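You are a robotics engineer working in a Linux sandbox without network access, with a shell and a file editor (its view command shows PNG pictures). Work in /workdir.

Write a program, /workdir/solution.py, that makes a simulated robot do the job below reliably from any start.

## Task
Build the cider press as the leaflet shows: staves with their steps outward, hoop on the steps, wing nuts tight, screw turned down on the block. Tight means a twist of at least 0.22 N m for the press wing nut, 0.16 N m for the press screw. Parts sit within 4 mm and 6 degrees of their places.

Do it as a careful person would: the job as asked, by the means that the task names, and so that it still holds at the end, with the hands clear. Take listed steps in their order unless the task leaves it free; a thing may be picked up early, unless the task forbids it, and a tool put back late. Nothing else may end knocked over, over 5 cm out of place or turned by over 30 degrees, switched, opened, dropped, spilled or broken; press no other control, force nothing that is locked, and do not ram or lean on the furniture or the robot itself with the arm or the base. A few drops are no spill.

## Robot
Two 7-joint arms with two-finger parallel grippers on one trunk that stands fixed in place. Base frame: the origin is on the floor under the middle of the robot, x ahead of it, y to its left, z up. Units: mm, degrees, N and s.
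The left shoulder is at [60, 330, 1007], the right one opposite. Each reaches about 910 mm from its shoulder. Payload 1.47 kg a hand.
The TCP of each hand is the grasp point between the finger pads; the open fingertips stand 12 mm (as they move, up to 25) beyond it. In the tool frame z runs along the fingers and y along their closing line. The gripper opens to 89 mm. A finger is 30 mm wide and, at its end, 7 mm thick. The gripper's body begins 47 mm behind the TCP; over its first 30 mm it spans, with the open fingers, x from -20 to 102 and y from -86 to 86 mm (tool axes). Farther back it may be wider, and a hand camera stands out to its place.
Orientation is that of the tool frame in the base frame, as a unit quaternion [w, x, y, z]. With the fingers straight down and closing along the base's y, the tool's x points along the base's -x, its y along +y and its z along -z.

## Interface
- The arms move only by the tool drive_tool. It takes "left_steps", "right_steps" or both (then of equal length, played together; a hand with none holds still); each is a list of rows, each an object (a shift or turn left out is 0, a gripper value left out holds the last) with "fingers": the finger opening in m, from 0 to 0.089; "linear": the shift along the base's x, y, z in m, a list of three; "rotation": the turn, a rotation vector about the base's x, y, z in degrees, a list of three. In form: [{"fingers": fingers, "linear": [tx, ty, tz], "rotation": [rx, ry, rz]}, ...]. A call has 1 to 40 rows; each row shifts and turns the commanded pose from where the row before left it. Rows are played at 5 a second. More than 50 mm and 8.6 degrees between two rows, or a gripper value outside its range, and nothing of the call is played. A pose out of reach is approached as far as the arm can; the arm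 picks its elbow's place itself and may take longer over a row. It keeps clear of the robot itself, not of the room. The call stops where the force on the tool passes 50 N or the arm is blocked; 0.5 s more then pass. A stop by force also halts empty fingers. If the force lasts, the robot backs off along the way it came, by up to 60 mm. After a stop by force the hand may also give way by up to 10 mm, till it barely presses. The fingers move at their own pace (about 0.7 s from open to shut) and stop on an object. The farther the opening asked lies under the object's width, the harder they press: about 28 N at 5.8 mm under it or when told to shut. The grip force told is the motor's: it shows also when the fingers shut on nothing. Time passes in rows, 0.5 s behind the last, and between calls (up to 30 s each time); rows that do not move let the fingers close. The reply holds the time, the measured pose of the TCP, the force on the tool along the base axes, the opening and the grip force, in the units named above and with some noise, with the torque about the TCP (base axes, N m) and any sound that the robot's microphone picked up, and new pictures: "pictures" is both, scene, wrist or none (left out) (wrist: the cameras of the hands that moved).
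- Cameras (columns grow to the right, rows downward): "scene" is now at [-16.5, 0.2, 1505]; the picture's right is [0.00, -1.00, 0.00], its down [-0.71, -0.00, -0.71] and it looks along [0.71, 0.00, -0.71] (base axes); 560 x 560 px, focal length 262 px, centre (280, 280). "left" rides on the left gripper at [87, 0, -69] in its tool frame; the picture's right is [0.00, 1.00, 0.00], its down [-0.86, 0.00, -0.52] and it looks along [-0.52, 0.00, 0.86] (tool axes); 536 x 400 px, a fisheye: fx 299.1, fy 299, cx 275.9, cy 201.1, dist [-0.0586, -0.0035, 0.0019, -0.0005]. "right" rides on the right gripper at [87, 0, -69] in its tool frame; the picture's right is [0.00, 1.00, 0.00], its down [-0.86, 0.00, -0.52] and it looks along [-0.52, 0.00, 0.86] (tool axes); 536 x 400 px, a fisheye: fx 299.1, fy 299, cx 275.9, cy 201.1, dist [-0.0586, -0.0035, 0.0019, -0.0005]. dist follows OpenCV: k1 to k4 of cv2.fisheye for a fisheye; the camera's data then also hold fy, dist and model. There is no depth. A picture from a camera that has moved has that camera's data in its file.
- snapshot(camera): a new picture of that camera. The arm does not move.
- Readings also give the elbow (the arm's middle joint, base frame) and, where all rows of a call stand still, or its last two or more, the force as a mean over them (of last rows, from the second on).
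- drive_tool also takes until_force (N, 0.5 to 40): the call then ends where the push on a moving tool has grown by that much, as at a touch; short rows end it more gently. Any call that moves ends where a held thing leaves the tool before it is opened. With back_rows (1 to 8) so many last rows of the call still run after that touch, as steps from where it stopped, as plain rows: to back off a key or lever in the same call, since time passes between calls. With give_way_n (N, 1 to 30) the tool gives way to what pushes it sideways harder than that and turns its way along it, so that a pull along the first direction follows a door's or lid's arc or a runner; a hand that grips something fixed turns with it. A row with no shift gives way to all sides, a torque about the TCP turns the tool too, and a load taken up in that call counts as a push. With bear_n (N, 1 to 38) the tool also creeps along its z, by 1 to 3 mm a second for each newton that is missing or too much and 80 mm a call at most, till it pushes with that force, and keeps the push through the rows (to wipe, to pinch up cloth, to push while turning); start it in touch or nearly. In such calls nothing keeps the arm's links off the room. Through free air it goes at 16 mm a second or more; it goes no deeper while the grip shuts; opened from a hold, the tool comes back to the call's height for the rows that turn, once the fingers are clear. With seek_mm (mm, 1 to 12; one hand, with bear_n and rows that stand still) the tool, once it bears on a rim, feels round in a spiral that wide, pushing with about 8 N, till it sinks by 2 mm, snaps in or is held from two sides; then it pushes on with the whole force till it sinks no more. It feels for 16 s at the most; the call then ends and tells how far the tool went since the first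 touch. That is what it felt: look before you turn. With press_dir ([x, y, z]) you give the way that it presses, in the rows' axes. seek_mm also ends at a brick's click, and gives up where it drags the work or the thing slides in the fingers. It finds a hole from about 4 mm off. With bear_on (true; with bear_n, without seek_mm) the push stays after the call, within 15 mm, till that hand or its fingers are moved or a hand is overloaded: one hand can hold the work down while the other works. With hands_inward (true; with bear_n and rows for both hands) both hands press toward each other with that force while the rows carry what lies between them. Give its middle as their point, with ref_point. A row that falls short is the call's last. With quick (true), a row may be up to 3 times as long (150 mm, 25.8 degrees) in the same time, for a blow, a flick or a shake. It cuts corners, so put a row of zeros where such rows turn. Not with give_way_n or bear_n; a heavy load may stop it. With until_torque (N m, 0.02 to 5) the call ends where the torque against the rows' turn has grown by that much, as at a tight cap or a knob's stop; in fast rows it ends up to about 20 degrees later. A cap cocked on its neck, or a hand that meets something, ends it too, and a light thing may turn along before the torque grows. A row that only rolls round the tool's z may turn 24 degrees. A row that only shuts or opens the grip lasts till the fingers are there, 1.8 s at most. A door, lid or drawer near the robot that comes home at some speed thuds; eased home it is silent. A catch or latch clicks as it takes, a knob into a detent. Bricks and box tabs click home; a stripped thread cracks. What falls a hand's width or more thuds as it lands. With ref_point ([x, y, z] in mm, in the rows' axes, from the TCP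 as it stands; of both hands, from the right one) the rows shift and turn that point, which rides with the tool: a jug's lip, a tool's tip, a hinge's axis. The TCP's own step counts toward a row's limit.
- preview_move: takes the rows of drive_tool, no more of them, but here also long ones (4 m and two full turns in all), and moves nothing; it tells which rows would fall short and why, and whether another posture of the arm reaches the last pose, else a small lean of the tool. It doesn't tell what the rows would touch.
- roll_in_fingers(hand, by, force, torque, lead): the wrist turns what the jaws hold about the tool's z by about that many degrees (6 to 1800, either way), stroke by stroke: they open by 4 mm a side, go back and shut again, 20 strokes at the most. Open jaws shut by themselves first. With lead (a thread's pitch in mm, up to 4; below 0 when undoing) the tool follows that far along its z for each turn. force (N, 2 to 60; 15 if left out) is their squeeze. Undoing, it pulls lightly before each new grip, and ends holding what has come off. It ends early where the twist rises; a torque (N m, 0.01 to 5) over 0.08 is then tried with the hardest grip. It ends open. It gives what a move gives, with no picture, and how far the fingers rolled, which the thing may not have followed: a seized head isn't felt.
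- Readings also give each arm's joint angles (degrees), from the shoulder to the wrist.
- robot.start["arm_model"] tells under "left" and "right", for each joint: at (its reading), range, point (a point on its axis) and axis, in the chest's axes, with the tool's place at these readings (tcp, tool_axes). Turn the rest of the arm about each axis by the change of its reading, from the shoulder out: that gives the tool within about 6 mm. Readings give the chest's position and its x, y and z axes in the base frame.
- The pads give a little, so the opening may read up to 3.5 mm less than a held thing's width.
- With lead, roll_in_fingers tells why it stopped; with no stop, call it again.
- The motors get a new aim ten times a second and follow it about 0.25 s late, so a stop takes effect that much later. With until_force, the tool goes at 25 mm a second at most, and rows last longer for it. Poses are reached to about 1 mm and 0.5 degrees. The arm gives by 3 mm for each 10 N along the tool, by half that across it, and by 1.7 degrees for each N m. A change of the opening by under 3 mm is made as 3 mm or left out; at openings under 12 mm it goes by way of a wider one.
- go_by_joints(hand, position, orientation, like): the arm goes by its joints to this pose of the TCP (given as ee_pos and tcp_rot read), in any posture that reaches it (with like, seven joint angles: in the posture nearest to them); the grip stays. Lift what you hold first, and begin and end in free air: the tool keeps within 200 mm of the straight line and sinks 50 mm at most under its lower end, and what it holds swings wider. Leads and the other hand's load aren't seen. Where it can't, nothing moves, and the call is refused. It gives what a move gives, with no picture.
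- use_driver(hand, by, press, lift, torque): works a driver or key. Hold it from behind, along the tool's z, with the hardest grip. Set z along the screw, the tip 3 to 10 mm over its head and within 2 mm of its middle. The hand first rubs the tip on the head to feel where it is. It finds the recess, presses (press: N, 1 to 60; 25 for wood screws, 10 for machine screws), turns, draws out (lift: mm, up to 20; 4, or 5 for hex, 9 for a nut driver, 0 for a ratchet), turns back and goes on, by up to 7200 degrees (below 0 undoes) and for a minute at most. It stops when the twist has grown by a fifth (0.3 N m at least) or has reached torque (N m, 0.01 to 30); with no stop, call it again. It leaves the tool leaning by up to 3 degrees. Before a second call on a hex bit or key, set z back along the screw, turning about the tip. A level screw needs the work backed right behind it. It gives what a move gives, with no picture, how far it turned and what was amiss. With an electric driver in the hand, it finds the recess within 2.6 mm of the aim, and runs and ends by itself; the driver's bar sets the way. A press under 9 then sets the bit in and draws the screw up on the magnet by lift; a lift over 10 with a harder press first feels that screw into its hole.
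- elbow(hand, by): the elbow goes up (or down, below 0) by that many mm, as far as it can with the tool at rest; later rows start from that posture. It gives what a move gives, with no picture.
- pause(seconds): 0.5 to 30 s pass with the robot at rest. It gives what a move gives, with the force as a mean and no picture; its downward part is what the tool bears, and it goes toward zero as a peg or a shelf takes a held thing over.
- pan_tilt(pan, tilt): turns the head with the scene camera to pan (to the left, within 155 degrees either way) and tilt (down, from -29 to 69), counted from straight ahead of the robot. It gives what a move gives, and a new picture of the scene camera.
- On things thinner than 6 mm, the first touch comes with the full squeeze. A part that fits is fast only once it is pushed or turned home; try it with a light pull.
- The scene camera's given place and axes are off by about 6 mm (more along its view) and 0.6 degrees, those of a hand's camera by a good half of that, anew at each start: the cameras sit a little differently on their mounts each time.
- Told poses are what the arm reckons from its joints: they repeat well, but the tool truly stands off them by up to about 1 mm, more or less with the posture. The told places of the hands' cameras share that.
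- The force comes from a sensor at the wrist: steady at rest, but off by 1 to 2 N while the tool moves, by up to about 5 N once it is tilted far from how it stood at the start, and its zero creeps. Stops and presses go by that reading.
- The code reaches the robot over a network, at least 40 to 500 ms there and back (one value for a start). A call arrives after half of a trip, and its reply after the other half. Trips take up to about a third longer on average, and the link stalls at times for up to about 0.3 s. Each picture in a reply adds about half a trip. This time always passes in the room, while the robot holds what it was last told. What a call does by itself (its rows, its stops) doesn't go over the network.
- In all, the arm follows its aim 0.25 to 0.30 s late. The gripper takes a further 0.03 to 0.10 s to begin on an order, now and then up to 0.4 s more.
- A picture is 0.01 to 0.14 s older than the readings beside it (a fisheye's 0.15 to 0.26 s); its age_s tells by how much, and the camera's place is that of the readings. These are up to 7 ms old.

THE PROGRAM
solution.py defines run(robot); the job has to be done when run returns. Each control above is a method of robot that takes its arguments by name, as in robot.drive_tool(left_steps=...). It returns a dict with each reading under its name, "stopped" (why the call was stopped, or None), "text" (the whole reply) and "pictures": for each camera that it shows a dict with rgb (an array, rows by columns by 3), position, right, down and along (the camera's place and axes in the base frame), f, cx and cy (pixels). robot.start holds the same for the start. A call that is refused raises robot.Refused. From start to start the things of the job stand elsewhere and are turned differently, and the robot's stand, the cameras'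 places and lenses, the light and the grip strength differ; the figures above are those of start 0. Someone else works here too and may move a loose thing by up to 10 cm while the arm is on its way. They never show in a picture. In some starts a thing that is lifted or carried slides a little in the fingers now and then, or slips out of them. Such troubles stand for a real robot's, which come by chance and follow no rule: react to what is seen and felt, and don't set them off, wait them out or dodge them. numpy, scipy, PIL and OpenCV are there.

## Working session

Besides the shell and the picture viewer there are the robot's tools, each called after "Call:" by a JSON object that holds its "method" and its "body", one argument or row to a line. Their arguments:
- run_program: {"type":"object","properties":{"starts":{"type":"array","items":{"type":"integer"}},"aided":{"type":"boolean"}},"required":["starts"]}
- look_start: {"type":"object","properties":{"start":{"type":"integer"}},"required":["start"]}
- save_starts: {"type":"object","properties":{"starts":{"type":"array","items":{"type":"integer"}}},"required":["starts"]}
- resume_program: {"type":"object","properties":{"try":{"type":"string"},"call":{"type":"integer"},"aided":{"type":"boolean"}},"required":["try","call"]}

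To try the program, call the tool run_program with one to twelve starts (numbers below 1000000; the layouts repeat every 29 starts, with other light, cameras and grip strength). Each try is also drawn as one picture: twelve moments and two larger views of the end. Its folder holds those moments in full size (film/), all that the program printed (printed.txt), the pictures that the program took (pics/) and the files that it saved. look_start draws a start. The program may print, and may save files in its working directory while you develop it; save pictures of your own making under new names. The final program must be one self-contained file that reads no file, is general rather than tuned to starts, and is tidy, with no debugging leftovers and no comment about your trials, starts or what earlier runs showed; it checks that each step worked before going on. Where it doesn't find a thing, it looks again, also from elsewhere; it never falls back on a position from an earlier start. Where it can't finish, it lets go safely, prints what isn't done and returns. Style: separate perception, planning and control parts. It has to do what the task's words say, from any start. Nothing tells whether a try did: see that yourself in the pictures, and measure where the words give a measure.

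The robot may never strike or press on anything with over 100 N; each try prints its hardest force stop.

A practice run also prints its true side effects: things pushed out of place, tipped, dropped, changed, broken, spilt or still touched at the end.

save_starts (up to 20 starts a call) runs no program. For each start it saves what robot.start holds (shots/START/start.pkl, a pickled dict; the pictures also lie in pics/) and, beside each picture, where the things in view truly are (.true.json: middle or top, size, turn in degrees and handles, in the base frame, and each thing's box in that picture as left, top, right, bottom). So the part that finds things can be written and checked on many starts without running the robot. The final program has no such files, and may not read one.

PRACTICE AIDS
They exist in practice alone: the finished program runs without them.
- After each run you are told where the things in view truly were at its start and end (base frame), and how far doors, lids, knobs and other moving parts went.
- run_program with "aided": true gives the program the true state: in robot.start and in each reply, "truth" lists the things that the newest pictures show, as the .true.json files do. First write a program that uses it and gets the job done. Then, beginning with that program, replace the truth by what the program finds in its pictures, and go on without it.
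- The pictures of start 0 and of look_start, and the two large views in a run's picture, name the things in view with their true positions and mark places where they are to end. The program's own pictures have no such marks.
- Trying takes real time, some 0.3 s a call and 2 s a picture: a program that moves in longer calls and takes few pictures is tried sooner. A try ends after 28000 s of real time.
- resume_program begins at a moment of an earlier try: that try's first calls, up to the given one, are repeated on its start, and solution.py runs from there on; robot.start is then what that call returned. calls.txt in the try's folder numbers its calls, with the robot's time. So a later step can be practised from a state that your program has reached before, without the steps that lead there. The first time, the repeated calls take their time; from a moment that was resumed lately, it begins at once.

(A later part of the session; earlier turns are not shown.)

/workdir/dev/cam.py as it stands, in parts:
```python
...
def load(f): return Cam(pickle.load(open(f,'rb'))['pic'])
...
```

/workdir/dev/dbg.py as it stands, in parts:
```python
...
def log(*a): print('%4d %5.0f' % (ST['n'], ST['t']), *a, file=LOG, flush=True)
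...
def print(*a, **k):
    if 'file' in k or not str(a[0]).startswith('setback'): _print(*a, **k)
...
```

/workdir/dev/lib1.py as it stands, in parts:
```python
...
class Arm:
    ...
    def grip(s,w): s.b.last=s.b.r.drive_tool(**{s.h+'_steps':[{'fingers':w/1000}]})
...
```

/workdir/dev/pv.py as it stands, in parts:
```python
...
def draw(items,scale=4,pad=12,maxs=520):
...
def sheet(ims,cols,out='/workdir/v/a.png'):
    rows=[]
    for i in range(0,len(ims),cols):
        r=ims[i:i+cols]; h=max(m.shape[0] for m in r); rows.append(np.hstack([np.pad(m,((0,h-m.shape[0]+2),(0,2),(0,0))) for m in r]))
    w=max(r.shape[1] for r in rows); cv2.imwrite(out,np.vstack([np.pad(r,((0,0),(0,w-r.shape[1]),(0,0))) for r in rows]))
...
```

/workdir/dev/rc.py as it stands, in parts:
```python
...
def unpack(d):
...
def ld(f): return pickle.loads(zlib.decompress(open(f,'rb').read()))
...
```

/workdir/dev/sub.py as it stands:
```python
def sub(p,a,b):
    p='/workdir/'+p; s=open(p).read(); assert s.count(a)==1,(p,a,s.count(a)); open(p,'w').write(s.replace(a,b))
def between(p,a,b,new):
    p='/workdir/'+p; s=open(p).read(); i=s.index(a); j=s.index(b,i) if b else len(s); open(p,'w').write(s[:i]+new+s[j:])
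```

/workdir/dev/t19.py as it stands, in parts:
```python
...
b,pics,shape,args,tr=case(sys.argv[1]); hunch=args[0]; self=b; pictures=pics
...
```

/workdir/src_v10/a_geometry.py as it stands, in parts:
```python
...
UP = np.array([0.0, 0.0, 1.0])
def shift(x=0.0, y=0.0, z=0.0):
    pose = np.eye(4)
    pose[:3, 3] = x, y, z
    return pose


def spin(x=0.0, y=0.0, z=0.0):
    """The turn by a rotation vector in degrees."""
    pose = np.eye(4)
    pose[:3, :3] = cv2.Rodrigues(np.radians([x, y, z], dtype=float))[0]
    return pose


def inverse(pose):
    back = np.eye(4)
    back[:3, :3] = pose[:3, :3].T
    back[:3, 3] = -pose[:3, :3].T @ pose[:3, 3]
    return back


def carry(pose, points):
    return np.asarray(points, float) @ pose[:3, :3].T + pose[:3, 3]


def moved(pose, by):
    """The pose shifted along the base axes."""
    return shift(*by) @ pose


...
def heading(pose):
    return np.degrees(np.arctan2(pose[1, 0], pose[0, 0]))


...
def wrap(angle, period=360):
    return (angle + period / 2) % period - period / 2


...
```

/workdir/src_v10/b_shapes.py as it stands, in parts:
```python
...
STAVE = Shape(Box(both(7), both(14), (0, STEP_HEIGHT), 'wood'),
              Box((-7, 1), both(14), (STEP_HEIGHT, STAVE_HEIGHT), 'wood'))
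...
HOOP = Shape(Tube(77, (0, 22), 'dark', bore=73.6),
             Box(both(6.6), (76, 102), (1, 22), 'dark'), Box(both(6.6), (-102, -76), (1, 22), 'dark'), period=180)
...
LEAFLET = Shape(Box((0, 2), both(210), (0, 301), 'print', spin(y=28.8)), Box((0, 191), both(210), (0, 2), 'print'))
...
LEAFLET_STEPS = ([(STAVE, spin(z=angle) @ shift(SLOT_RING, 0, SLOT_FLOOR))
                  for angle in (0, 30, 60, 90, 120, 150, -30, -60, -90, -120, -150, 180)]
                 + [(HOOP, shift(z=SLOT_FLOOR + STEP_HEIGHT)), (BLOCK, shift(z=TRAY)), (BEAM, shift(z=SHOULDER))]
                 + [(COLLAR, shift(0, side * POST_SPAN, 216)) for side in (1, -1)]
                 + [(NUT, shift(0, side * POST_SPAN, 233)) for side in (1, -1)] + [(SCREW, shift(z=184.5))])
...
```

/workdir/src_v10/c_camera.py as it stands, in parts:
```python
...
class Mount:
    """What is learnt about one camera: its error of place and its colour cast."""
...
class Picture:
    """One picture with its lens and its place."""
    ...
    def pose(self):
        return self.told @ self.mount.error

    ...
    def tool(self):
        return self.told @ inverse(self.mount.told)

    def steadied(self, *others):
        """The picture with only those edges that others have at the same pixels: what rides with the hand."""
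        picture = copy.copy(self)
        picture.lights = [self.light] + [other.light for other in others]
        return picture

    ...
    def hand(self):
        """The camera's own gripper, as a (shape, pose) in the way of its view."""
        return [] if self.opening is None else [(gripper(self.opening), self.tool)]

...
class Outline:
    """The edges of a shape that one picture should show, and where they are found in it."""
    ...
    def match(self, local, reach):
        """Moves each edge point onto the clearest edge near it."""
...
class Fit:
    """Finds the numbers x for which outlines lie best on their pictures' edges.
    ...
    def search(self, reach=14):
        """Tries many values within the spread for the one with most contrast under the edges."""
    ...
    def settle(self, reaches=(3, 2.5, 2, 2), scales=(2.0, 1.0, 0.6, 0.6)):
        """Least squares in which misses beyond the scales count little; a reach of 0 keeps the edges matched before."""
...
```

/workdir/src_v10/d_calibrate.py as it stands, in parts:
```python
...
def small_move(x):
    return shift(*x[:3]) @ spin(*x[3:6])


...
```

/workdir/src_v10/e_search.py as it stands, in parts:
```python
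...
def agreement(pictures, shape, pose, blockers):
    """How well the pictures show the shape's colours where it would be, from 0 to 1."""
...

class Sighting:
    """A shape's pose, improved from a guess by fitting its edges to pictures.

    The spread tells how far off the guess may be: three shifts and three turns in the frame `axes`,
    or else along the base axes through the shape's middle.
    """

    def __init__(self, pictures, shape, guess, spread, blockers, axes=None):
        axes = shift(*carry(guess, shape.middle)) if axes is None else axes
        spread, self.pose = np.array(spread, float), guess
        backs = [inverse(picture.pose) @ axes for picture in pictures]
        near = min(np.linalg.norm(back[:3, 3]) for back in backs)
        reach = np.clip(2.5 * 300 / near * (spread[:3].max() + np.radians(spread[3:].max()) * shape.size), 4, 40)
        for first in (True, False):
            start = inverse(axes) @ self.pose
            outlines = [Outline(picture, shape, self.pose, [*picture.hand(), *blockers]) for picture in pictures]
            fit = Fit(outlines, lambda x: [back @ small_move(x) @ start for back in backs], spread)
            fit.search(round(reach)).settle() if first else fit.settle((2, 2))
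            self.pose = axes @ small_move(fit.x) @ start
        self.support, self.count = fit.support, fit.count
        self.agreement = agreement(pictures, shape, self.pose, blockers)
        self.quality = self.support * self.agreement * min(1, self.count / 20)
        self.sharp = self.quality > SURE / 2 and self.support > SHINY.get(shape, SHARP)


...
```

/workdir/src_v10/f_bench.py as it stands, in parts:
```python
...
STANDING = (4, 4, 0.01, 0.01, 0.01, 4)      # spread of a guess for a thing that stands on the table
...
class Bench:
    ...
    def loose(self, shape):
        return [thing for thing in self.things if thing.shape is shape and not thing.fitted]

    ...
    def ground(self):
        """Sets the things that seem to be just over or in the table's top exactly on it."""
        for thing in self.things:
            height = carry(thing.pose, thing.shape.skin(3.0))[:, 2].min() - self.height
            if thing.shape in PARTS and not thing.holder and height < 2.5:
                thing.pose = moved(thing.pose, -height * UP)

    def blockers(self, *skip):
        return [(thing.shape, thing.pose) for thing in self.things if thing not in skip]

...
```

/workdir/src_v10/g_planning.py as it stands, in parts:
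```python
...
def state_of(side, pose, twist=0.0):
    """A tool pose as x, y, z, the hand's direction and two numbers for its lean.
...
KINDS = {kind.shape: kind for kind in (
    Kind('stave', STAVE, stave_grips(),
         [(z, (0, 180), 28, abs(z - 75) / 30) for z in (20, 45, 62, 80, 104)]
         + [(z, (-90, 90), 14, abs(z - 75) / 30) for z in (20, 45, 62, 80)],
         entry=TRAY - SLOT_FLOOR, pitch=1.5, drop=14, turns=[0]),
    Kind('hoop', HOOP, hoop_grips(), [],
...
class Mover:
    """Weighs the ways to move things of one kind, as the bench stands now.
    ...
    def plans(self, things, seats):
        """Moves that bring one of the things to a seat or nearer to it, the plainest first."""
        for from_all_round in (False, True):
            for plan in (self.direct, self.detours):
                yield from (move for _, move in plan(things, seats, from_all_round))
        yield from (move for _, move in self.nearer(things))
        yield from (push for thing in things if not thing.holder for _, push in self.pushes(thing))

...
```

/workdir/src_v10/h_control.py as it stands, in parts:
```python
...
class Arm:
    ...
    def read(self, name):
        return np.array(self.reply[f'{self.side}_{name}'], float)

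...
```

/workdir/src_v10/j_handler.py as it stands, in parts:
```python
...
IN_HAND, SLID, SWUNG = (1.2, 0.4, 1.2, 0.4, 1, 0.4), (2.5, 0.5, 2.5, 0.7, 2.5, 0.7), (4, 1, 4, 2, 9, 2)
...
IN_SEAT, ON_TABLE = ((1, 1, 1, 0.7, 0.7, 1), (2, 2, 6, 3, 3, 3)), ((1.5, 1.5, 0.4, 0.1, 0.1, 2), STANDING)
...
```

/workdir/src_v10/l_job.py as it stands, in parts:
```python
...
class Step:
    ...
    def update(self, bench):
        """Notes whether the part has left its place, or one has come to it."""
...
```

```bash
cd /workdir && cat > dev/hp.py <<'EOF'
# pictures of a run, by call number
exec(open('/workdir/dev/rc.py').read())
import os,re
class Run:
    def __init__(s,run):
        s.dir='/workdir/runs/'+run; s.log=open(s.dir+'/log.txt').read().split('\n')
        s.states={int(f[-8:-4]):f for f in sorted(glob.glob(s.dir+'/state*.pkl'))}
        s.mounts={}
        for h,m in ld(s.states[min(s.states)])['mounts'].items(): s.mounts[h]=Mount(); vars(s.mounts[h]).update(m)
        s.files=sorted([f for f in os.listdir(s.dir+'/pics') if f.endswith('png') and not f.startswith('000')],key=lambda f:int(f.split('_')[0]))
    def bench(s,n): return unpack(ld(s.states[max(k for k in s.states if k<=n)])['bench'])
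    def step(s,k): return [int(l.split()[0]) for l in s.log if f'== step {k} ' in l]
    def pic(s,f,opening=89):
        d=json.load(open(s.dir+'/pics/'+f[:-4]+'.json')); d['rgb']=cv2.imread(s.dir+'/pics/'+f)[:,:,::-1]
        p=Picture(d,s.mounts[f.split('_')[1][:-4]],opening); p.raw=d['rgb']; p.name=f; return p
def show(p,shape,pose,blockers=(),scale=3,maxs=600):
    o=Outline(p,shape,pose,p.hand()+list(blockers)); L=inverse(p.pose)@pose
    if len(o.points)>3: o.match(L,2)
    return draw([(o,L)],scale,12,maxs)
EOF
cat > dev/t39.py <<'EOF'
exec(open('/workdir/dev/hp.py').read())
r=Run('032_start36'); b=r.bench(42); h=b.loose(HOOP)[0]; pics=[r.pic(f) for f in r.files[:12]]
bl=b.blockers(h)
for t in range(-16,7,2):
    s=Sighting(pics,HOOP,h.pose@spin(z=t),(.5,.5,.3,.01,.01,.3),bl); print(t,'%.1f s%.3f a%.3f q%.3f'%(heading(s.pose),s.support,s.agreement,s.quality))
sheet([show(p,HOOP,h.pose@spin(z=t),bl,4) for t in (0,-8) for p in pics[:2]],2)
EOF
python3 dev/t39.py
```

```text
-16 -11.4 s0.593 a0.682 q0.405
-14 -10.3 s0.594 a0.699 q0.415
-12 -6.0 s0.595 a0.761 q0.453
-10 -3.5 s0.646 a0.766 q0.495
-8 -3.3 s0.647 a0.765 q0.496
-6 -3.1 s0.645 a0.764 q0.493
-4 2.0 s0.592 a0.716 q0.424
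-2 4.1 s0.598 a0.683 q0.409
0 4.9 s0.598 a0.668 q0.400
2 6.3 s0.590 a0.650 q0.384
4 9.5 s0.579 a0.618 q0.358
6 11.1 s0.573 a0.607 q0.348
```

View /workdir/v/a.png

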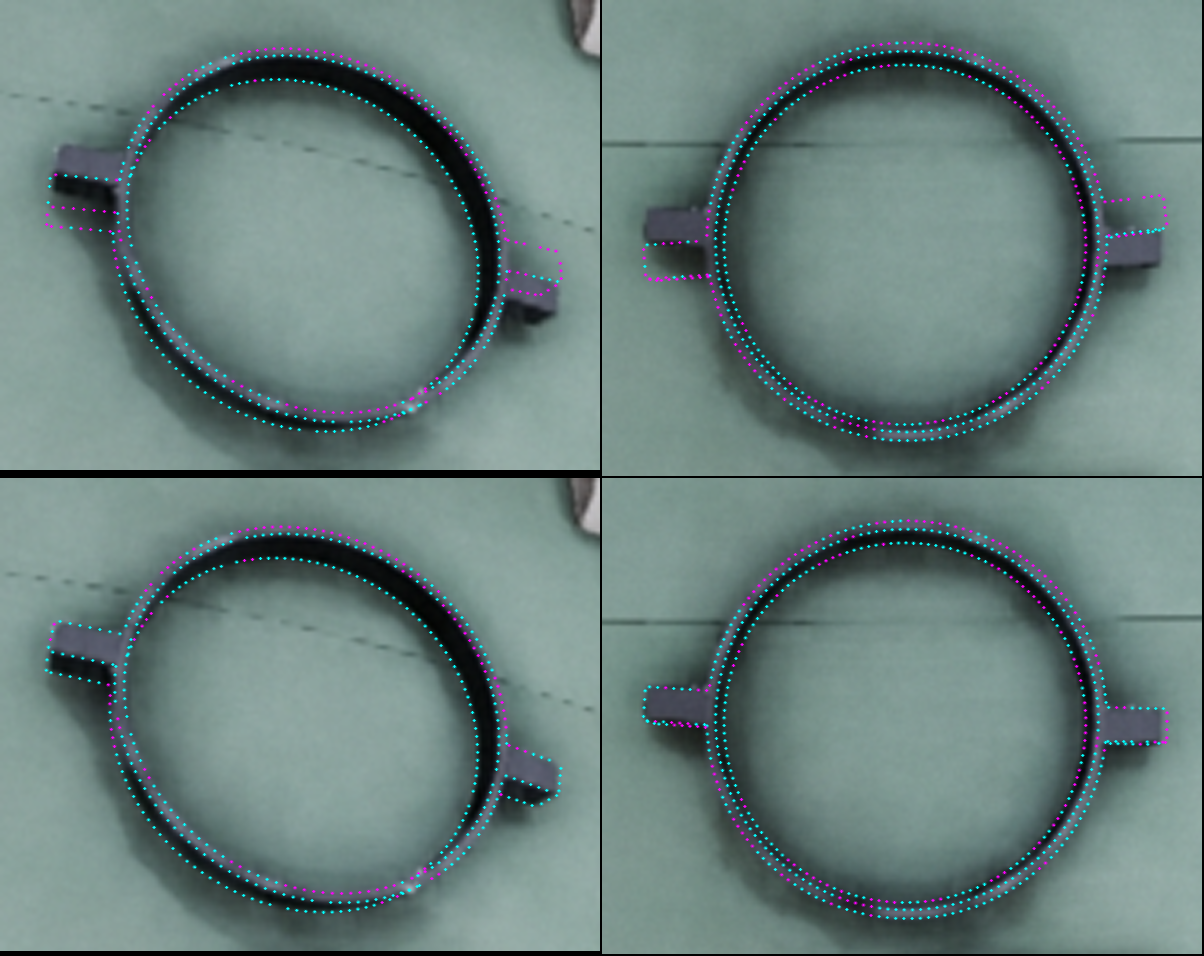

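```bash
cd /workdir && cat > dev/t40.py <<'EOF'
exec(open('/workdir/dev/hp.py').read())
# hoop pictures: last two before the set-down (in hand), and the one after
def hoop_pics(r):
    n13=r.step(13)[0]; b=r.bench(n13); place=b.press.pose@LEAFLET_STEPS[12][1]
    l=[x for x in r.log if int((x.split() or [0])[0])<=n13 and ' > ' in x and 'w ' in x][-1]
    pos=np.array([float(v) for v in re.search(r'\[(.*?)\]',l)[1].split()])
    for i,f in enumerate(r.files):
        if int(f.split('_')[0])>n13 and f.endswith('left.png') or f.endswith('right.png') and int(f.split('_')[0])>n13:
            p=r.pic(f)
            if np.linalg.norm(p.tool[:3,3]-pos)<1: return b,place,r.pic(r.files[i-2],4),r.pic(r.files[i-1],4),r.pic(f,24)
if __name__=='__main__':
  ims=[]
  for run in sys.argv[1:]:
    r=Run(run); b,place,p0,p1,p2=hoop_pics(r); h=[t for t in b.things if t.shape is HOOP][0]; bl=b.blockers(h)
    over=moved(h.pose,40*UP); s=Sighting([p1.steadied(p0)],HOOP,over,(1,1,1,.5,.5,.3),bl)
    T=np.arange(-12,12.1,2)
    print(run,'held  a',np.array([100*agreement([p1],HOOP,s.pose@spin(z=t),bl) for t in T]).round().astype(int))
    print(run,'held  s',np.array([100*Sighting([p1.steadied(p0)],HOOP,s.pose@spin(z=t),(.3,.3,.3,.1,.1,.1),bl).support for t in T]).round().astype(int))
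    s2=Sighting([p2],HOOP,h.pose,(1,1,1,.5,.5,.3),bl)
    print(run,'after a',np.array([100*agreement([p2],HOOP,s2.pose@spin(z=t),bl) for t in T]).round().astype(int))
    print(run,'after s',np.array([100*Sighting([p2],HOOP,s2.pose@spin(z=t),(.3,.3,.3,.1,.1,.1),bl).support for t in T]).round().astype(int))
    ims+=[show(p1,HOOP,s.pose,bl,2,480),show(p2,HOOP,s2.pose,bl,2,480)]
  sheet(ims,2)
EOF
python3 dev/t40.py 031_start32 032_start47 032_start36
```

```text
031_start32 held  a [41 45 46 47 50 51 51 48 49 52 55 55 53]
031_start32 held  s [18 16 16 17 20 20 19 19 18 19 23 19 20]
031_start32 after a [46 46 55 56 63 71 76 73 73 70 70 66 60]
031_start32 after s [75 74 73 74 74 76 76 76 84 75 73 77 78]
032_start47 held  a [40 37 40 45 44 41 44 43 44 41 41 42 39]
032_start47 held  s [17 17 19 19 19 19 21 20 19 18 22 18 18]
032_start47 after a [52 48 51 54 62 69 73 75 81 69 73 58 58]
032_start47 after s [68 68 67 70 70 69 69 72 78 69 69 71 71]
032_start36 held  a [65 66 69 66 58 58 49 46 47 44 46 47 45]
032_start36 held  s [40 43 40 41 42 41 45 43 43 44 43 44 43]
032_start36 after a [57 71 73 71 66 63 54 50 53 49 47 53 47]
032_start36 after s [74 76 83 79 77 77 80 79 79 79 79 80 78]
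```

View /workdir/v/a.png

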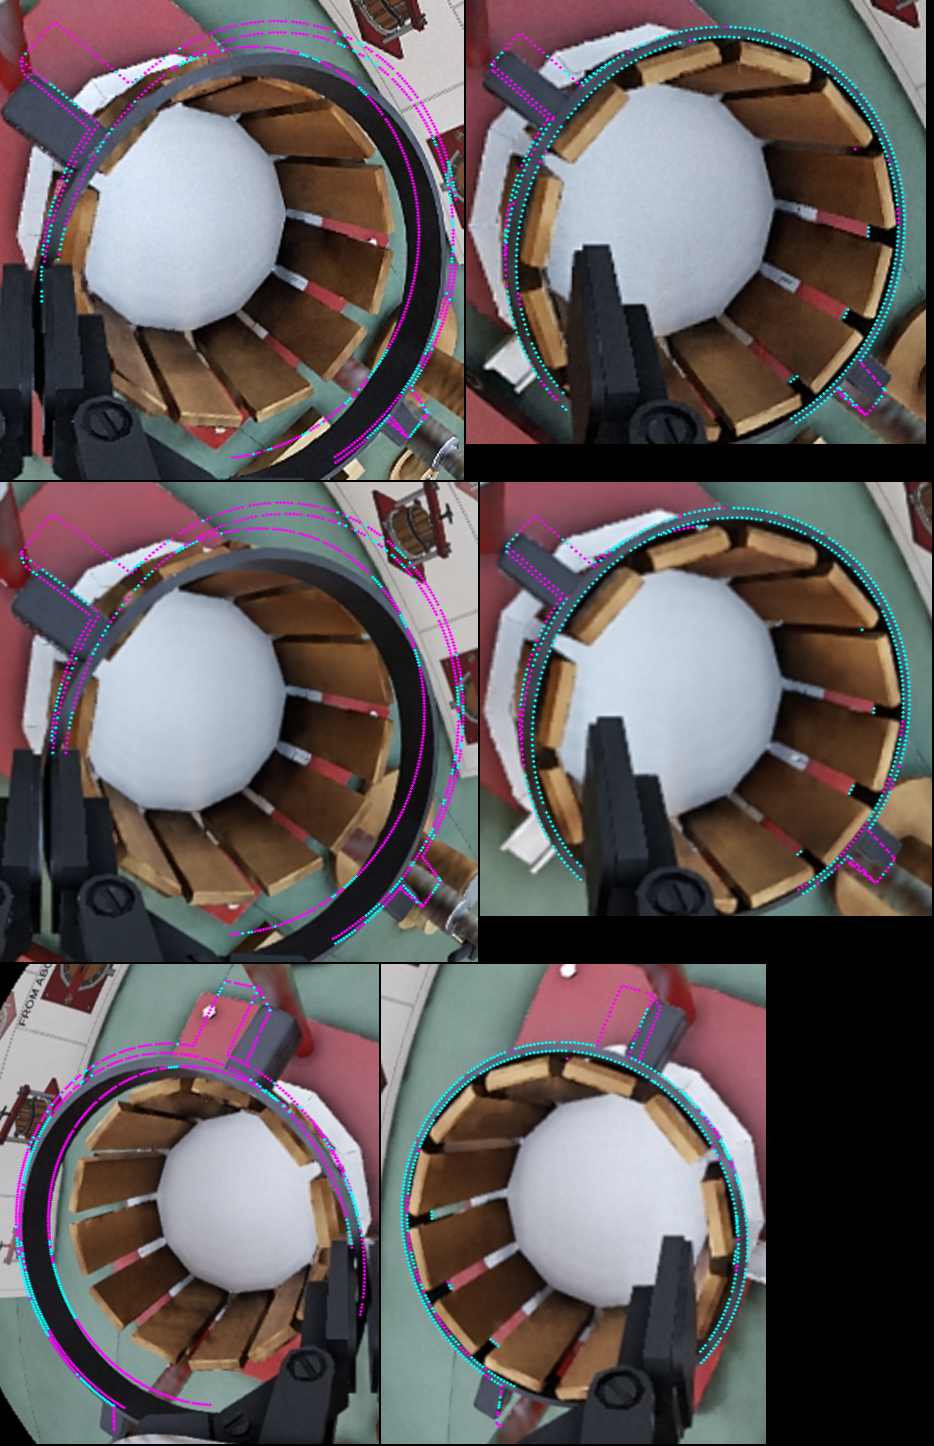

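```bash
cd /workdir && cat > /tmp/e1.py <<'EOF'
exec(open('/workdir/dev/sub.py').read())
sub('src/e_search.py','''class Sighting:
    """A shape's pose''','''def best_turn(pictures, shape, pose, blockers):
    """The pose turned about the shape's own axis as fits best, for a ring whose turn only small lugs tell."""
    outlines = [Outline(picture, shape, pose, [*picture.hand(), *blockers]) for picture in pictures]
    seen_from = [inverse(picture.pose) @ pose for picture in pictures]
    fit = Fit(outlines, lambda x: [local @ spin(z=x[0]) for local in seen_from], [8]).search(50)
    return pose @ spin(z=fit.x[0])


class Sighting:
    """A shape's pose''')
between('src/e_search.py','''        axes = shift(*carry(guess, shape.middle)) if axes is None else axes
''','''        self.support, self.count = fit.support, fit.count
''','''        def improved(pose, search=False):
            start = inverse(axes) @ pose
            outlines = [Outline(picture, shape, pose, [*picture.hand(), *blockers]) for picture in pictures]
            fit = Fit(outlines, lambda x: [back @ small_move(x) @ start for back in backs], spread)
            fit.search(round(reach)).settle() if search else fit.settle((2, 2))
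            return axes @ small_move(fit.x) @ start, fit

        axes = shift(*carry(guess, shape.middle)) if axes is None else axes
        spread, backs = np.array(spread, float), [inverse(picture.pose) @ axes for picture in pictures]
        near = min(np.linalg.norm(back[:3, 3]) for back in backs)
        reach = np.clip(2.5 * 300 / near * (spread[:3].max() + np.radians(spread[3:].max()) * shape.size), 4, 40)
        rough, _ = improved(guess, search=True)
        starts = [rough, best_turn(pictures, shape, rough, blockers)] if shape is HOOP else [rough]
        self.pose, fit = max(map(improved, starts), key=lambda pair: pair[1].support)
''')
EOF
cat dev/sub.py; python3 /tmp/e1.py; sed -n 22,62p src/e_search.py
```

```text
def sub(p,a,b):
    p='/workdir/'+p; s=open(p).read(); assert s.count(a)==1,(p,a,s.count(a)); open(p,'w').write(s.replace(a,b))
def between(p,a,b,new):
    p='/workdir/'+p; s=open(p).read(); i=s.index(a); j=s.index(b,i) if b else len(s); open(p,'w').write(s[:i]+new+s[j:])
        shown = picture.shows(pixels) & (depth <= np.min([hit[0] for hit in hits], axis=0))
        values += [sample(image, pixels[None])[0][shown & (stuff == name)] for name, image in picture.colours().items()]
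    return np.concatenate(values).mean()


def best_turn(pictures, shape, pose, blockers):
    """The pose turned about the shape's own axis as fits best, for a ring whose turn only small lugs tell."""
    outlines = [Outline(picture, shape, pose, [*picture.hand(), *blockers]) for picture in pictures]
    seen_from = [inverse(picture.pose) @ pose for picture in pictures]
    fit = Fit(outlines, lambda x: [local @ spin(z=x[0]) for local in seen_from], [8]).search(50)
    return pose @ spin(z=fit.x[0])


class Sighting:
    """A shape's pose, improved from a guess by fitting its edges to pictures.

    The spread tells how far off the guess may be: three shifts and three turns in the frame `axes`,
    or else along the base axes through the shape's middle.
    """

    def __init__(self, pictures, shape, guess, spread, blockers, axes=None):
        def improved(pose, search=False):
            start = inverse(axes) @ pose
            outlines = [Outline(picture, shape, pose, [*picture.hand(), *blockers]) for picture in pictures]
            fit = Fit(outlines, lambda x: [back @ small_move(x) @ start for back in backs], spread)
            fit.search(round(reach)).settle() if search else fit.settle((2, 2))
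            return axes @ small_move(fit.x) @ start, fit

        axes = shift(*carry(guess, shape.middle)) if axes is None else axes
        spread, backs = np.array(spread, float), [inverse(picture.pose) @ axes for picture in pictures]
        near = min(np.linalg.norm(back[:3, 3]) for back in backs)
        reach = np.clip(2.5 * 300 / near * (spread[:3].max() + np.radians(spread[3:].max()) * shape.size), 4, 40)
        rough, _ = improved(guess, search=True)
        starts = [rough, best_turn(pictures, shape, rough, blockers)] if shape is HOOP else [rough]
        self.pose, fit = max(map(improved, starts), key=lambda pair: pair[1].support)
        self.support, self.count = fit.support, fit.count
        self.agreement = agreement(pictures, shape, self.pose, blockers)
        self.quality = self.support * self.agreement * min(1, self.count / 20)
        self.sharp = self.quality > SURE / 2 and self.support > SHINY.get(shape, SHARP)
```

```bash
cd /workdir && cat > dev/t41.py <<'EOF'
exec(open('/workdir/dev/t40.py').read().split("if __name__")[0])
for run in sys.argv[1:]:
    r=Run(run)
    if not r.step(13): continue
    t0=time.time()
    b=r.bench(42); h=b.loose(HOOP)[0]; pics=[r.pic(f) for f in r.files[:12]]; bl=b.blockers(h)
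    sv=[heading(Sighting(pics,HOOP,h.pose@spin(z=t),STANDING,bl).pose) for t in (-9,7)]
    b,place,p0,p1,p2=hoop_pics(r); h=[t for t in b.things if t.shape is HOOP][0]; bl=b.blockers(h)
    af=[heading(Sighting([p2],HOOP,h.pose@spin(z=t),IN_SEAT[0],bl).pose) for t in (-8,-4,0,4,8)]
    dice=np.random.default_rng(0); ax=p1.tool@shift(z=16)
    s=max((Sighting([p1.steadied(p0)],HOOP,moved(h.pose,44*UP+dice.normal(size=3)*(7,7,4)),(4,4,4,2,2,2),bl) for _ in range(12)),key=lambda s:s.support)
    he=[heading(Sighting([p1.steadied(p0)],HOOP,s.pose@spin(z=t),np.maximum(IN_HAND,(0,0,0,2.5,0,2.5)),bl,ax).pose) for t in (-8,-4,0,4,8)]
    np.set_printoptions(precision=1)
    print(run[:3],run[9:],'survey',wrap(np.array(sv),180),'held s%.2f'%s.support,wrap(np.array(he),180),'after',wrap(np.array(af),180),flush=True)
EOF
(python3 dev/t41.py $(cd runs; ls -d 032_*) > /tmp/o1 2>&1 &  python3 dev/t41.py $(cd runs; ls -d 031_*) > /tmp/o2 2>&1; wait); cat /tmp/o1 /tmp/o2
```

```text
032 30 survey [-2.4 -2.4] held s0.87 [-0.3 -0.3 -0.1 -0.1 -0.2] after [-0.3 -0.3 -0.3 -0.3 -0.4]
032 34 survey [19.8 19.8] held s0.91 [0.2 0.3 0.3 0.2 0.2] after [0.3 0.3 0.3 0.3 0.3]
032 36 survey [-3.2  4.6] held s0.89 [-7.9 -7.9 -7.9 -7.9 -7.9] after [-7.7 -7.6 -7.6 -7.7 -7.7]
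032 41 survey [5.7 5.7] held s0.87 [0.3 0.3 0.3 0.3 0.3] after [0.7 0.7 0.7 0.7 0.7]
032 46 survey [-5.7 -5.6] held s0.84 [-0.3 -0.3 -0.4 -0.3 -0.3] after [-0.2 -0.2 -0.2 -0.2 -0.2]
032 47 survey [2.7 2.7] held s0.88 [0.4 0.5 0.3 0.5 0.6] after [4.1 4.1 4.1 4.  4.1]
032 48 survey [0.9 0.9] held s0.92 [-0.  -0.  -0.  -0.  -0.1] after [-0.   0.1  0.3  0.   0. ]
032 58 survey [-0.9 -0.9] held s0.88 [-0.3 -0.3 -0.2 -0.3 -0.3] after [-0.2 -0.2 -0.1 -0.1  0.5]
032 71 survey [5.3 5.3] held s0.90 [0.1 0.1 0.2 0.1 0.1] after [-0.3 -0.3 -0.3 -0.3 -0.3]
031 31 survey [-2.9 -2.9] held s0.85 [0.2 0.2 0.2 0.2 0.2] after [0.3 0.3 0.3 0.3 0.2]
031 32 survey [-8.6 -0.5] held s0.89 [2.7 2.7 2.6 2.6 2.6] after [4. 4. 4. 4. 4.]
031 33 survey [0.4 0.4] held s0.80 [0.7 0.7 0.7 0.7 0.6] after [0.1 0.2 0.1 0.2 0.1]
Traceback (most recent call last):
  File "/workdir/dev/t41.py", line 8, in <module>
    b,place,p0,p1,p2=hoop_pics(r); h=[t for t in b.things if t.shape is HOOP][0]; bl=b.blockers(h)
    ^^^^^^^^^^^^^^^^
TypeError: cannot unpack non-iterable NoneType object
```

```bash
cd /workdir && sed -n 1,192p src/g_planning.py; sed -n 60,97p src/b_shapes.py
```

```text
# ======================================================================================
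# Planning: reach and routes
# ======================================================================================

SHOULDERS = {'left': np.array([60.0, 330.0, 1007.0]), 'right': np.array([60.0, -330.0, 1007.0])}
FULL_STRETCH = 641.0        # from the shoulder to the wrist
WRIST = (247.0, 76.0)       # so far the wrist joint lies behind the TCP, and off the tool's axis
FULL_OPENING = 89.0
FREE_AREA = ((535, 780), (-520, 521))       # where things may be set down for a new grip
WELL_IN = 600.0             # from this x on, a thing that falls is likely to stay on the table
CAMERA_PLACE, CAMERA_AXIS = np.array([87.0, 0.0, -69.0]), np.array([-0.517, 0.0, 0.856])


def aimed(direction, tilt):
    """A tool that points down, tilted toward a direction, with its camera on that side."""
    return spin(z=direction) @ spin(y=-tilt) @ spin(x=180)


def view_of(target, distance, direction, tilt):
    """The tool's pose from which its camera looks at a point."""
    turn = aimed(direction, tilt)
    return moved(turn, target - carry(turn, distance * CAMERA_AXIS + CAMERA_PLACE))


def stretch(side, pose):
    """Distance from the shoulder to the wrist joint, which stands off the tool's axis."""
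    line = pose[:3, 3] - WRIST[0] * pose[:3, 2] - SHOULDERS[side]
    along = line @ pose[:3, 2]
    return np.hypot(along, np.linalg.norm(line - along * pose[:3, 2]) - WRIST[1])


def arm_room(bench, side, tool, skip):
    """How far the wrist and the end of the forearm stay from the table and the things."""
    line = SHOULDERS[side] - tool[:3, 3] + WRIST[0] * tool[:3, 2]
    axis = np.cross(tool[:3, 2], line)
    axis /= np.linalg.norm(axis)
    wrist = SHOULDERS[side] - line + WRIST[1] * np.cross(axis, tool[:3, 2])
    points = np.array([wrist + k * axis for k in (-70, -35, 0, 35, 70)]
                      + [wrist + k * line / np.linalg.norm(line) for k in (50, 100, 150)])
    return bench.apart(points, skip, min(100, points[:, 2].min() - bench.height)) - 48


def bearing(side, point):
    line = point[:2] - SHOULDERS[side][:2]
    return np.degrees(np.arctan2(line[1], line[0]))


def state_of(side, pose, twist=0.0):
    """A tool pose as x, y, z, the hand's direction and two numbers for its lean.

    The direction lies within half a turn of the arm's own plus the twist, so a straight line
    between two states never takes the last joint past its end.
    """
    tilt = tilt_of(pose[:3, 2])
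    ahead = bearing(side, pose[:3, 3]) + twist
    return np.r_[pose[:3, 3], ahead + wrap(heading(spin(*-tilt) @ pose) - ahead), tilt[:2]]


def pose_of(state):
    return shift(*state[:3]) @ spin(*state[4:]) @ aimed(state[3], 0)


def strain(side, pose):
    """What it costs an arm to hold a pose: 0 for an easy one, infinite out of reach.

    A hand that lies nearly level should point away from the shoulder, which keeps the arm off the table.
    """
    reach = stretch(side, pose)
    if not 250 < reach < FULL_STRETCH or pose[2, 2] > 0.1:
        return np.inf
    state = state_of(side, pose)
    ahead = bearing(side, state)
    astray = wrap(np.degrees(np.arctan2(pose[1, 2], pose[0, 2])) - ahead) * max(0, pose[2, 2] + 0.5)
    return (max(0, reach - 600) / 20) ** 2 + (max(0, abs(state[3] - ahead) - 150) / 25) ** 2 + (astray / 15) ** 2


def lowest_tip(tool, opening):
    """The height of the lowest corner of the fingertips."""
    return tool[2, 3] + fingertip(opening) * tool[2, 2] - 15 * abs(tool[2, 0]) - opening / 2 * abs(tool[2, 1])


def withdrawn(tool, distance):
    """The tool drawn up and off what lies between its open fingers."""
    way = UP - tool[2, 1] * tool[:3, 1]
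    return moved(tool, distance * way / np.linalg.norm(way))


def travel(a, b):
    """About the longest way that a point of the hand goes between two states."""
    return np.linalg.norm(b[:3] - a[:3]) + 2.0 * abs(b[3] - a[3]) + 3.5 * np.linalg.norm(b[4:] - a[4:])


def waypoints(states):
    """Poses along straight lines between states, close enough to leave no doubt about the way round."""
    return [pose_of(a + (b - a) * share) for a, b in zip(states, states[1:])
            for share in np.linspace(0, 1, int(travel(a, b) / 250) + 2)[1:]]


def close_views(bench, point, distance, aside, count=5):
    """(side, pose) views of a point from directions that lie far apart and that little is in the way of."""
    hand, options = whole_hand(round(FULL_OPENING)), []
    targets = point + 20 * np.array([UP, *(toward(angle) for angle in range(0, 360, 60))])
    sides = [side for side in SHOULDERS if abs(bearing(side, point)) < 48]
    for side, turn, tilt, farther in itertools.product(sides, range(-120, 121, 30), (0, 15, 31, 48, 62), (0, 70, 150)):
        pose = view_of(point, distance + farther, bearing(side, point) + turn + aside, tilt)
        if strain(side, pose) < 1.5 and min(bench.room(hand, pose), arm_room(bench, side, pose, ())) > 25:
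            eye = carry(pose, CAMERA_PLACE)
            rays = (targets - eye) / np.linalg.norm(targets - eye, axis=1, keepdims=True)
            depth = np.min([shape.hit(carry(inverse(at), eye), rays @ at[:3, :3])[0]
                            for shape, at in bench.blockers()], axis=0)
            options.append((np.mean(depth > distance + farther - 30) ** 2 * (1 - farther / 300), rays[0], side, pose))
    chosen = []
    for _ in range(min(count, len(options))):
        chosen.append(max(options, key=lambda option: option[0] * min(
            [1.0] + [np.linalg.norm(option[1] - other[1]) for other in chosen])))
    return sorted((option[2:] for option in chosen), key=lambda view: (view[0], state_of(*view)[3]))


class Router:
    """Finds a way through free air for a hand and its load.

    The way comes no nearer to the robot than least_x, or than its ends; with a slant, that limit
    lies farther in the higher the hand is.
    """
    MARGIN = 13.0

    def __init__(self, bench, side, body, skip, start, goal, least_x, slant):
        self.bench, self.side, self.body, self.skip = bench, side, body, skip
        self.start, self.goal, self.slant = start, goal, slant
        self.nearest = min(self.depth(start) - 8 * slant, self.depth(goal) - 8 * slant, least_x) - 1
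        self.ends = [(end, self.room(end), stretch(side, pose_of(end))) for end in (self.start, self.goal)]

    def room(self, state):
        pose = pose_of(state)
        return min(self.bench.room(self.body, pose, self.skip), arm_room(self.bench, self.side, pose, self.skip))

    def depth(self, state):
        return state[0] - self.slant * (state[2] - self.bench.height - 100)

    def slack(self, state):
        """Room beyond the margin, which is smaller near an end that has little room itself."""
        farthest = max(FULL_STRETCH - 8, *(end[2] + 1 for end in self.ends))
        if self.depth(state) < self.nearest or stretch(self.side, pose_of(state)) > farthest:
            return -1
        margins = [room - 1.5 + 0.06 * travel(state, end) for end, room, _ in self.ends]
        return self.room(state) - min(self.MARGIN, *margins)

    def advance(self, a, b):
        """The state farthest toward b that a straight move from a reaches, and whether it is b."""
        length, gone, safe = travel(a, b) + 1e-6, 0.0, a
        while True:
            state = a + (b - a) * gone / length
            slack = self.slack(state)
            if slack < 0 or gone == length:
                return (safe, False) if slack < 0 else (b, True)
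            safe, gone = state, min(length, gone + 4 + 0.8 * slack)

    def extend(self, tree, target):
        """Adds a straight move toward a target to the nearest branch; gives the branch and whether it got there."""
        branch = min(tree, key=lambda way: travel(way[-1], target))
        state, there = self.advance(branch[-1], target)
        if there or travel(branch[-1], state) > 8:
            branch = branch + [state]
            tree.append(branch)
        return branch, there

    def grow(self, dice):
        """Two trees of straight moves grow from the ends, mostly upward, till they meet."""
        trees = [[[self.start]], [[self.goal]]]
        for count in range(700):
            mine, other = trees[count % 2], trees[1 - count % 2]
            scale = dice.choice([15, 40, 100])
            base = mine[dice.integers(len(mine))][-1]
            if dice.random() < 0.3:
                base = base + (other[0][0] - base) * dice.random()
            step = dice.normal(size=6) * [0.8, 0.8, 0.5, 0.1, 0.05, 0.05] + [self.slant - 0.5, 0, 0.7, 0, 0, 0]
            known = len(mine)
            branch = self.extend(mine, base + scale * step)[0]
            if len(mine) > known:
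                facing, met = self.extend(other, branch[-1])
                if met:
                    return (branch + facing[-2::-1])[::1 - 2 * (count % 2)]
        return None

    def shorten(self, way, dice):
        for _ in range(6 * (len(way) - 2)):
            k = dice.integers(1, len(way) - 1)
            if self.advance(way[k - 1], way[k + 1])[1]:
                del way[k]
                if len(way) == 2:


def gripper(opening):
    """The hand in the tool frame."""
    return gripper_in_whole_mm(round(opening))


@functools.lru_cache(maxsize=None)
def gripper_in_whole_mm(opening):
    gap, tip = opening / 2, fingertip(opening)
    pieces = [Box((-22, 28), both(44), (-95, -47), None), Box((-33, 36), both(15), (-155, -85), None),
              Box((-55, -26), both(17.5), (-118, -83), None), Box((28, 73), both(6), (-130, -90), None),
              Tube(55, (-280, -155), None)]
    for side in (-1, 1):
        pieces += [Tube(27, (-85, -47), None, at=shift(2, side * 24)),
                   Tube(35, (-155, -85), None, at=shift(1, side * 14)),
                   Box(both(15), (side * gap, side * (gap + 7)), (tip - 45, tip), 'dark'),
                   Box(both(15), (side * (gap + 2), side * (gap + 13)), (tip - 50, tip - 12), None),
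                   Box(both(7), (side * (gap + 2), side * (gap + 13.5)), (tip - 30, tip - 7), None),
                   Box(both(16), (side * (gap + 2), side * (gap + 30)), (tip - 72, tip - 40), None),
                   Box(both(9), (side * 20, side * (56 + gap * 0.67)), (-75, -34), None)]
    return Shape(*pieces)


def fingers(opening):
    """The ends of the two fingers, as the hand's camera sees them."""
    gap, tip = opening / 2, fingertip(opening)
    pieces = [Box(both(20), both(90), (-90, tip - 38), None)]
    for side in (-1, 1):
        pieces += [Box((-15, 13), (side * gap, side * (gap + 2)), (tip - 36, tip - 1.9), 'dark'),
                   Box(both(15), (side * (gap + 2), side * (gap + 7.5)), (tip - 15, tip - 2.2), 'dark'),
                   Box(both(15), (side * (gap + 2), side * (gap + 12)), (tip - 38, tip - 15), None)]
    return Shape(*pieces, plain=True)


@functools.lru_cache(maxsize=None)
def whole_hand(opening):
    return Shape(*gripper(opening).pieces, Box((73, 105), both(15), (-95, -65), None))
```

```bash
cd /workdir && cat > dev/t42.py <<'EOF'
exec(open('/workdir/dev/hp.py').read())
r=Run('032_start35')
for k in (0,4,8):
    n=r.step(k)[-1] if k==0 else r.step(k)[0]; b=r.bench(n); b.ground(); sh,pl=LEAFLET_STEPS[k]; st=Step(sh,b.press.pose@pl); t=time.time()
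    f=[t for t in b.loose(STAVE) if not t.holder]; print(n,[x.middle for x in f],len(b.lost), [x.pose[:3,3] for x in b.things if x.shape is LEAFLET])
    for m in itertools.islice(Mover(b,KINDS[sh]).plans(f,st.seats),2):
        if isinstance(m,Move):
            a=m.thing.pose@m.grip.pose; print(m.side,state_of(m.side,a),m.seat.pose[:3,3].round(),'%.0fs'%(time.time()-t),flush=True)
        else: print('push',m.side,state_of(m.side,m.start),state_of(m.side,m.end))
EOF
timeout 500 python3 dev/t42.py
```

```text
160 [array([907.46,  -8.85, 747.31])] 0 [array([936.1 , -73.25, 743.54])]
271 [array([907.46,  -8.85, 747.31])] 0 [array([936.1 , -73.25, 743.54])]
413 [array([907.46,  -8.85, 747.31])] 0 [array([936.1 , -73.25, 743.54])]
```

```bash
cd /workdir && awk '/== step 1 /{p=1} /== review/{p=0} /== step 2 /{exit} p' runs/032_start48/log.txt | sed -e 's/  */ /g' -e 's/\[ /[/g' -e "s/ \['stopped in r.*/ STOP/" | grep -v carry | cut -c1-135 | awk '!/STOP/ || (++n%6==1)' | head -64; echo; awk '/== step 1 /{p=1} /== review/{exit} p' runs/032_start34/log.txt | sed -e 's/  */ /g' -e 's/\[ /[/g' -e "s/ \['stopped in r.*/ STOP/" | cut -c1-135 | tail -14
```

```text
 80 201 == step 1 STAVE real 397
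 81 201 can_make -> True
 81 201 take stave right [544.4 -247.1 806.7] lean0 to [805.6 45.4 760.7] e20 h170>30 tilt40>40 w28 drop14 st603/612 real 408
 85 217 see ? 1 d [-0.1 -0.1 -0.4 -0.1 -0.1 0. ] s0.77 a0.96 n314
 85 217 see STAVE 1 d [-0.1 0. 0. 0. -0. 1.1] s0.70 a1.00 n71
 87 221 > r [552.7 -248.8 881.9] F [0.2, -0.6, 0.2] M [0.06, -0.01, -0.06] w 42.3 []
 89 224 > r [553.1 -248.4 908.2] F [0.2, -0.3, 0.1] M [0.02, -0.02, -0.04] w 28.1 []
 92 227 see STAVE 1 d [-3.4 -0.6 -2.7 -0.2 -2.1 0.5] s0.74 a0.94 n82
 92 227 check_load -> held [0.4 0. 0.5]
 92 227 take -> w 28.1 q [-3. 45. 14. 63. 2. 111. -161.]
 98 254 see STAVE 1 d [0.9 -0.3 -0.2 -0.4 0.7 0.5] s0.82 a0.64 n109
 98 254 check_load -> held [-0.5 0.3 0.7]
 98 254 see PRESS 1 d [0.8 -0.5 1.2 0. -0. 0. ] s0.89 a0.73 n395
 102 261 > r [799.3 40.9 916.1] F [-0.1, -0.1, 1.1] M [0.04, 0.0, 0.0] w 28.1 STOP
 114 281 > r [800.7 40.8 915.9] F [0.0, -0.2, 0.9] M [0.04, -0.04, 0.0] w 28.1 STOP
 118 288 enter -> False h19.2
 122 293 see STAVE 1 d [-5.2 -0.3 -3.2 -0.2 -2.6 0.4] s0.91 a0.79 n79
 122 293 check_load -> held [0.4 0. 0.5]
 122 293 see PRESS 1 d [0.8 -0.6 0.9 0. -0. 0. ] s0.92 a0.74 n264
 132 310 > r [797.5 40.8 916.1] F [0.3, 0.0, 0.9] M [0.01, 0.01, 0.01] w 28.1 STOP
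 144 330 > r [800.3 42.2 915.8] F [0.2, 0.0, 1.0] M [-0.03, 0.01, -0.02] w 28.1 STOP
 156 350 > r [796.1 41.8 916.2] F [0.3, 0.0, 1.0] M [0.0, 0.01, 0.01] w 28.1 STOP
 168 370 > r [801.3 43.2 915.8] F [0.3, 0.0, 0.9] M [0.03, 0.01, 0.0] w 28.1 STOP
 180 390 > r [799.8 44.6 916.1] F [0.1, -0.2, 1.0] M [0.06, 0.05, 0.01] w 28.1 STOP
 192 410 > r [793.8 38.3 915.4] F [0.3, -0.1, 0.6] M [0.03, -0.01, 0.0] w 28.1 STOP
 204 431 > r [798.4 44.6 914.9] F [0.3, -0.1, 0.8] M [0.02, 0.05, 0.01] w 28.1 STOP
 204 431 enter -> False h17.7
 205 432 !! set_down Trouble('the stave does not go in')
 205 432 !! TROUBLE Trouble('the stave does not go in')
 279 561 == step 1 STAVE real 769
 280 561 can_make -> True
 280 561 take stave left [609.3 122.9 761.2] lean78 to [605. 120. 740.7] e0 h-167>-150 tilt18>-60 w28 drop0 st576/406 real 885
 284 604 see STAVE 1 d [0.6 -1.1 -1.9 0. 0. -0.2] s0.92 a0.97 n190
 286 608 > l [616.2 123.8 775.8] F [0.1, -0.7, 0.2] M [0.11, 0.0, -0.01] w 42.1 []
 288 612 > l [616.5 123.5 814. ] F [0.2, -0.5, -0.3] M [0.07, 0.02, -0.01] w 28.1 []
 291 615 see STAVE 1 d [-2. 0. 0.6 -0. 0.3 0.1] s0.99 a0.97 n170
 291 615 check_load -> held [2.7 -0. -0.5]
 291 615 take -> w 28.1 q [-24. 73. 78. 72. -54. 90. -122.]
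 296 626 see STAVE 1 d [1. -1. 1.9 0.1 -0.5 -0.4] s0.39 a0.52 n207
 296 626 see STAVE 1 d [-1.9 -0.1 12.7 -0.1 -4.5 -0.3] s0.62 a0.60 n227
 296 626 see STAVE 1 d [-8.5 -0.1 8.9 0.3 -3.4 0.1] s0.79 a0.61 n191
 296 626 see STAVE 1 d [-5.2 -1.6 -3.9 0.3 0.2 -1.4] s0.44 a0.49 n229
 296 626 see STAVE 1 d [-7.6 -0.1 11.1 0. -4.1 -0.1] s0.50 a0.50 n194
 296 626 see STAVE 1 d [-7. 0. 13.6 -0.1 -5.1 0. ] s0.54 a0.46 n157
 296 626 see STAVE 1 d [-3.3 -0.1 16. -0.5 -11. -0.7] s0.58 a0.54 n201
 296 626 see STAVE 1 d [-8.3 0. 12. 0.6 -8.2 0.6] s0.57 a0.56 n226
 296 626 check_load -> held [2.3 0.1 -12.9]
 300 632 lower -> h-0.8
 302 636 > l [584.8 109. 861.5] F [-0.2, 0.0, 0.5] M [-0.04, 0.04, -0.01] w 42.1 []
 303 637 see STAVE 1 d [1. -1.4 -0.7 0.1 0.1 0.4] s0.95 a0.69 n255
 303 637 set_down -> [1. -1.4 -0.7 0.1 0.1 0.4]
 303 637 == step 1 STAVE real 923
 307 652 can_make -> True
 307 652 take stave right [606.1 118.5 800.8] lean0 to [805.6 45.4 760.7] e20 h30>30 tilt45>45 w28 drop14 st468/597 real 933
 311 659 see STAVE 1 d [0.4 0.7 -0.1 -0. -0. -0.4] s0.96 a0.95 n56
 313 663 > r [596.3 113.2 875.6] F [0.2, -0.1, -0.4] M [0.02, -0.02, 0.0] w 42.1 []
 315 666 > r [595.9 113.1 895.2] F [0.1, -0.1, -1.0] M [0.04, -0.04, 0.0] w 28.1 []
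 318 669 see STAVE 1 d [-1.9 -0.1 -0.2 0.1 -0.4 -0. ] s0.80 a0.84 n57
 318 669 check_load -> held [-0.5 0. 0.1]
 318 669 take -> w 28.1 q [9. 34. 33. 101. -84. 17. 75.]
 323 678 see STAVE 1 d [0. -0.3 1.3 0.2 0.8 -0.1] s0.94 a0.71 n60
 323 678 check_load -> held [-0.5 0. 0.1]
 323 678 see PRESS 1 d [0.8 -0.8 0.8 0. -0. 0. ] s0.93 a0.68 n302
 327 684 > r [796.6 39.2 910.1] F [-0.3, 0.2, -0.5] M [0.03, -0.02, -0.01] w 28.1 []

 83 206 check_load -> held [-0.9 0. 0. ]
 83 206 take -> w 28.1 q [16. 54. -24. 50. 34. 117. -158.]
 84 206 carry [581. -189. 783.] [620. -155. 804.] [663. -83. 837.] [691. -10. 858.] [775. 29. 811.] [805. 45. 798.]
 88 224 see STAVE 1 d [1.8 0.2 1.5 -0. -0. -0. ] s0.80 a0.79 n110
 88 224 check_load -> held [-2.7 -0.2 -1.5]
 88 224 see PRESS 1 d [0.3 -1.1 0.1 0. -0. 0. ] s0.92 a0.67 n435
 92 231 > r [794.9 38.6 908.2] F [-0.2, -0.8, -0.2] M [0.08, 0.0, 0.07] w 28.1 []
 92 231 enter -> True h13.0
 92 231 lower -> h13.0
 94 236 > r [794.5 38.2 952.8] F [-0.2, -0.7, -0.3] M [0.09, -0.05, 0.05] w 33.1 []
 95 237 see STAVE 1 d [0.2 0.4 0.2 -0.1 -0.2 -0.4] s0.65 a0.71 n72
 95 237 see STAVE 1 d [-1.3 0.2 -0.2 -0.6 0.5 -0.2] s0.80 a0.60 n71
 95 237 set_down -> [-1.3 0.6 12.8 -0.7 0.6 -0.4]
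 95 237 !! TROUBLE Trouble('the stave does not sit in its place')
```

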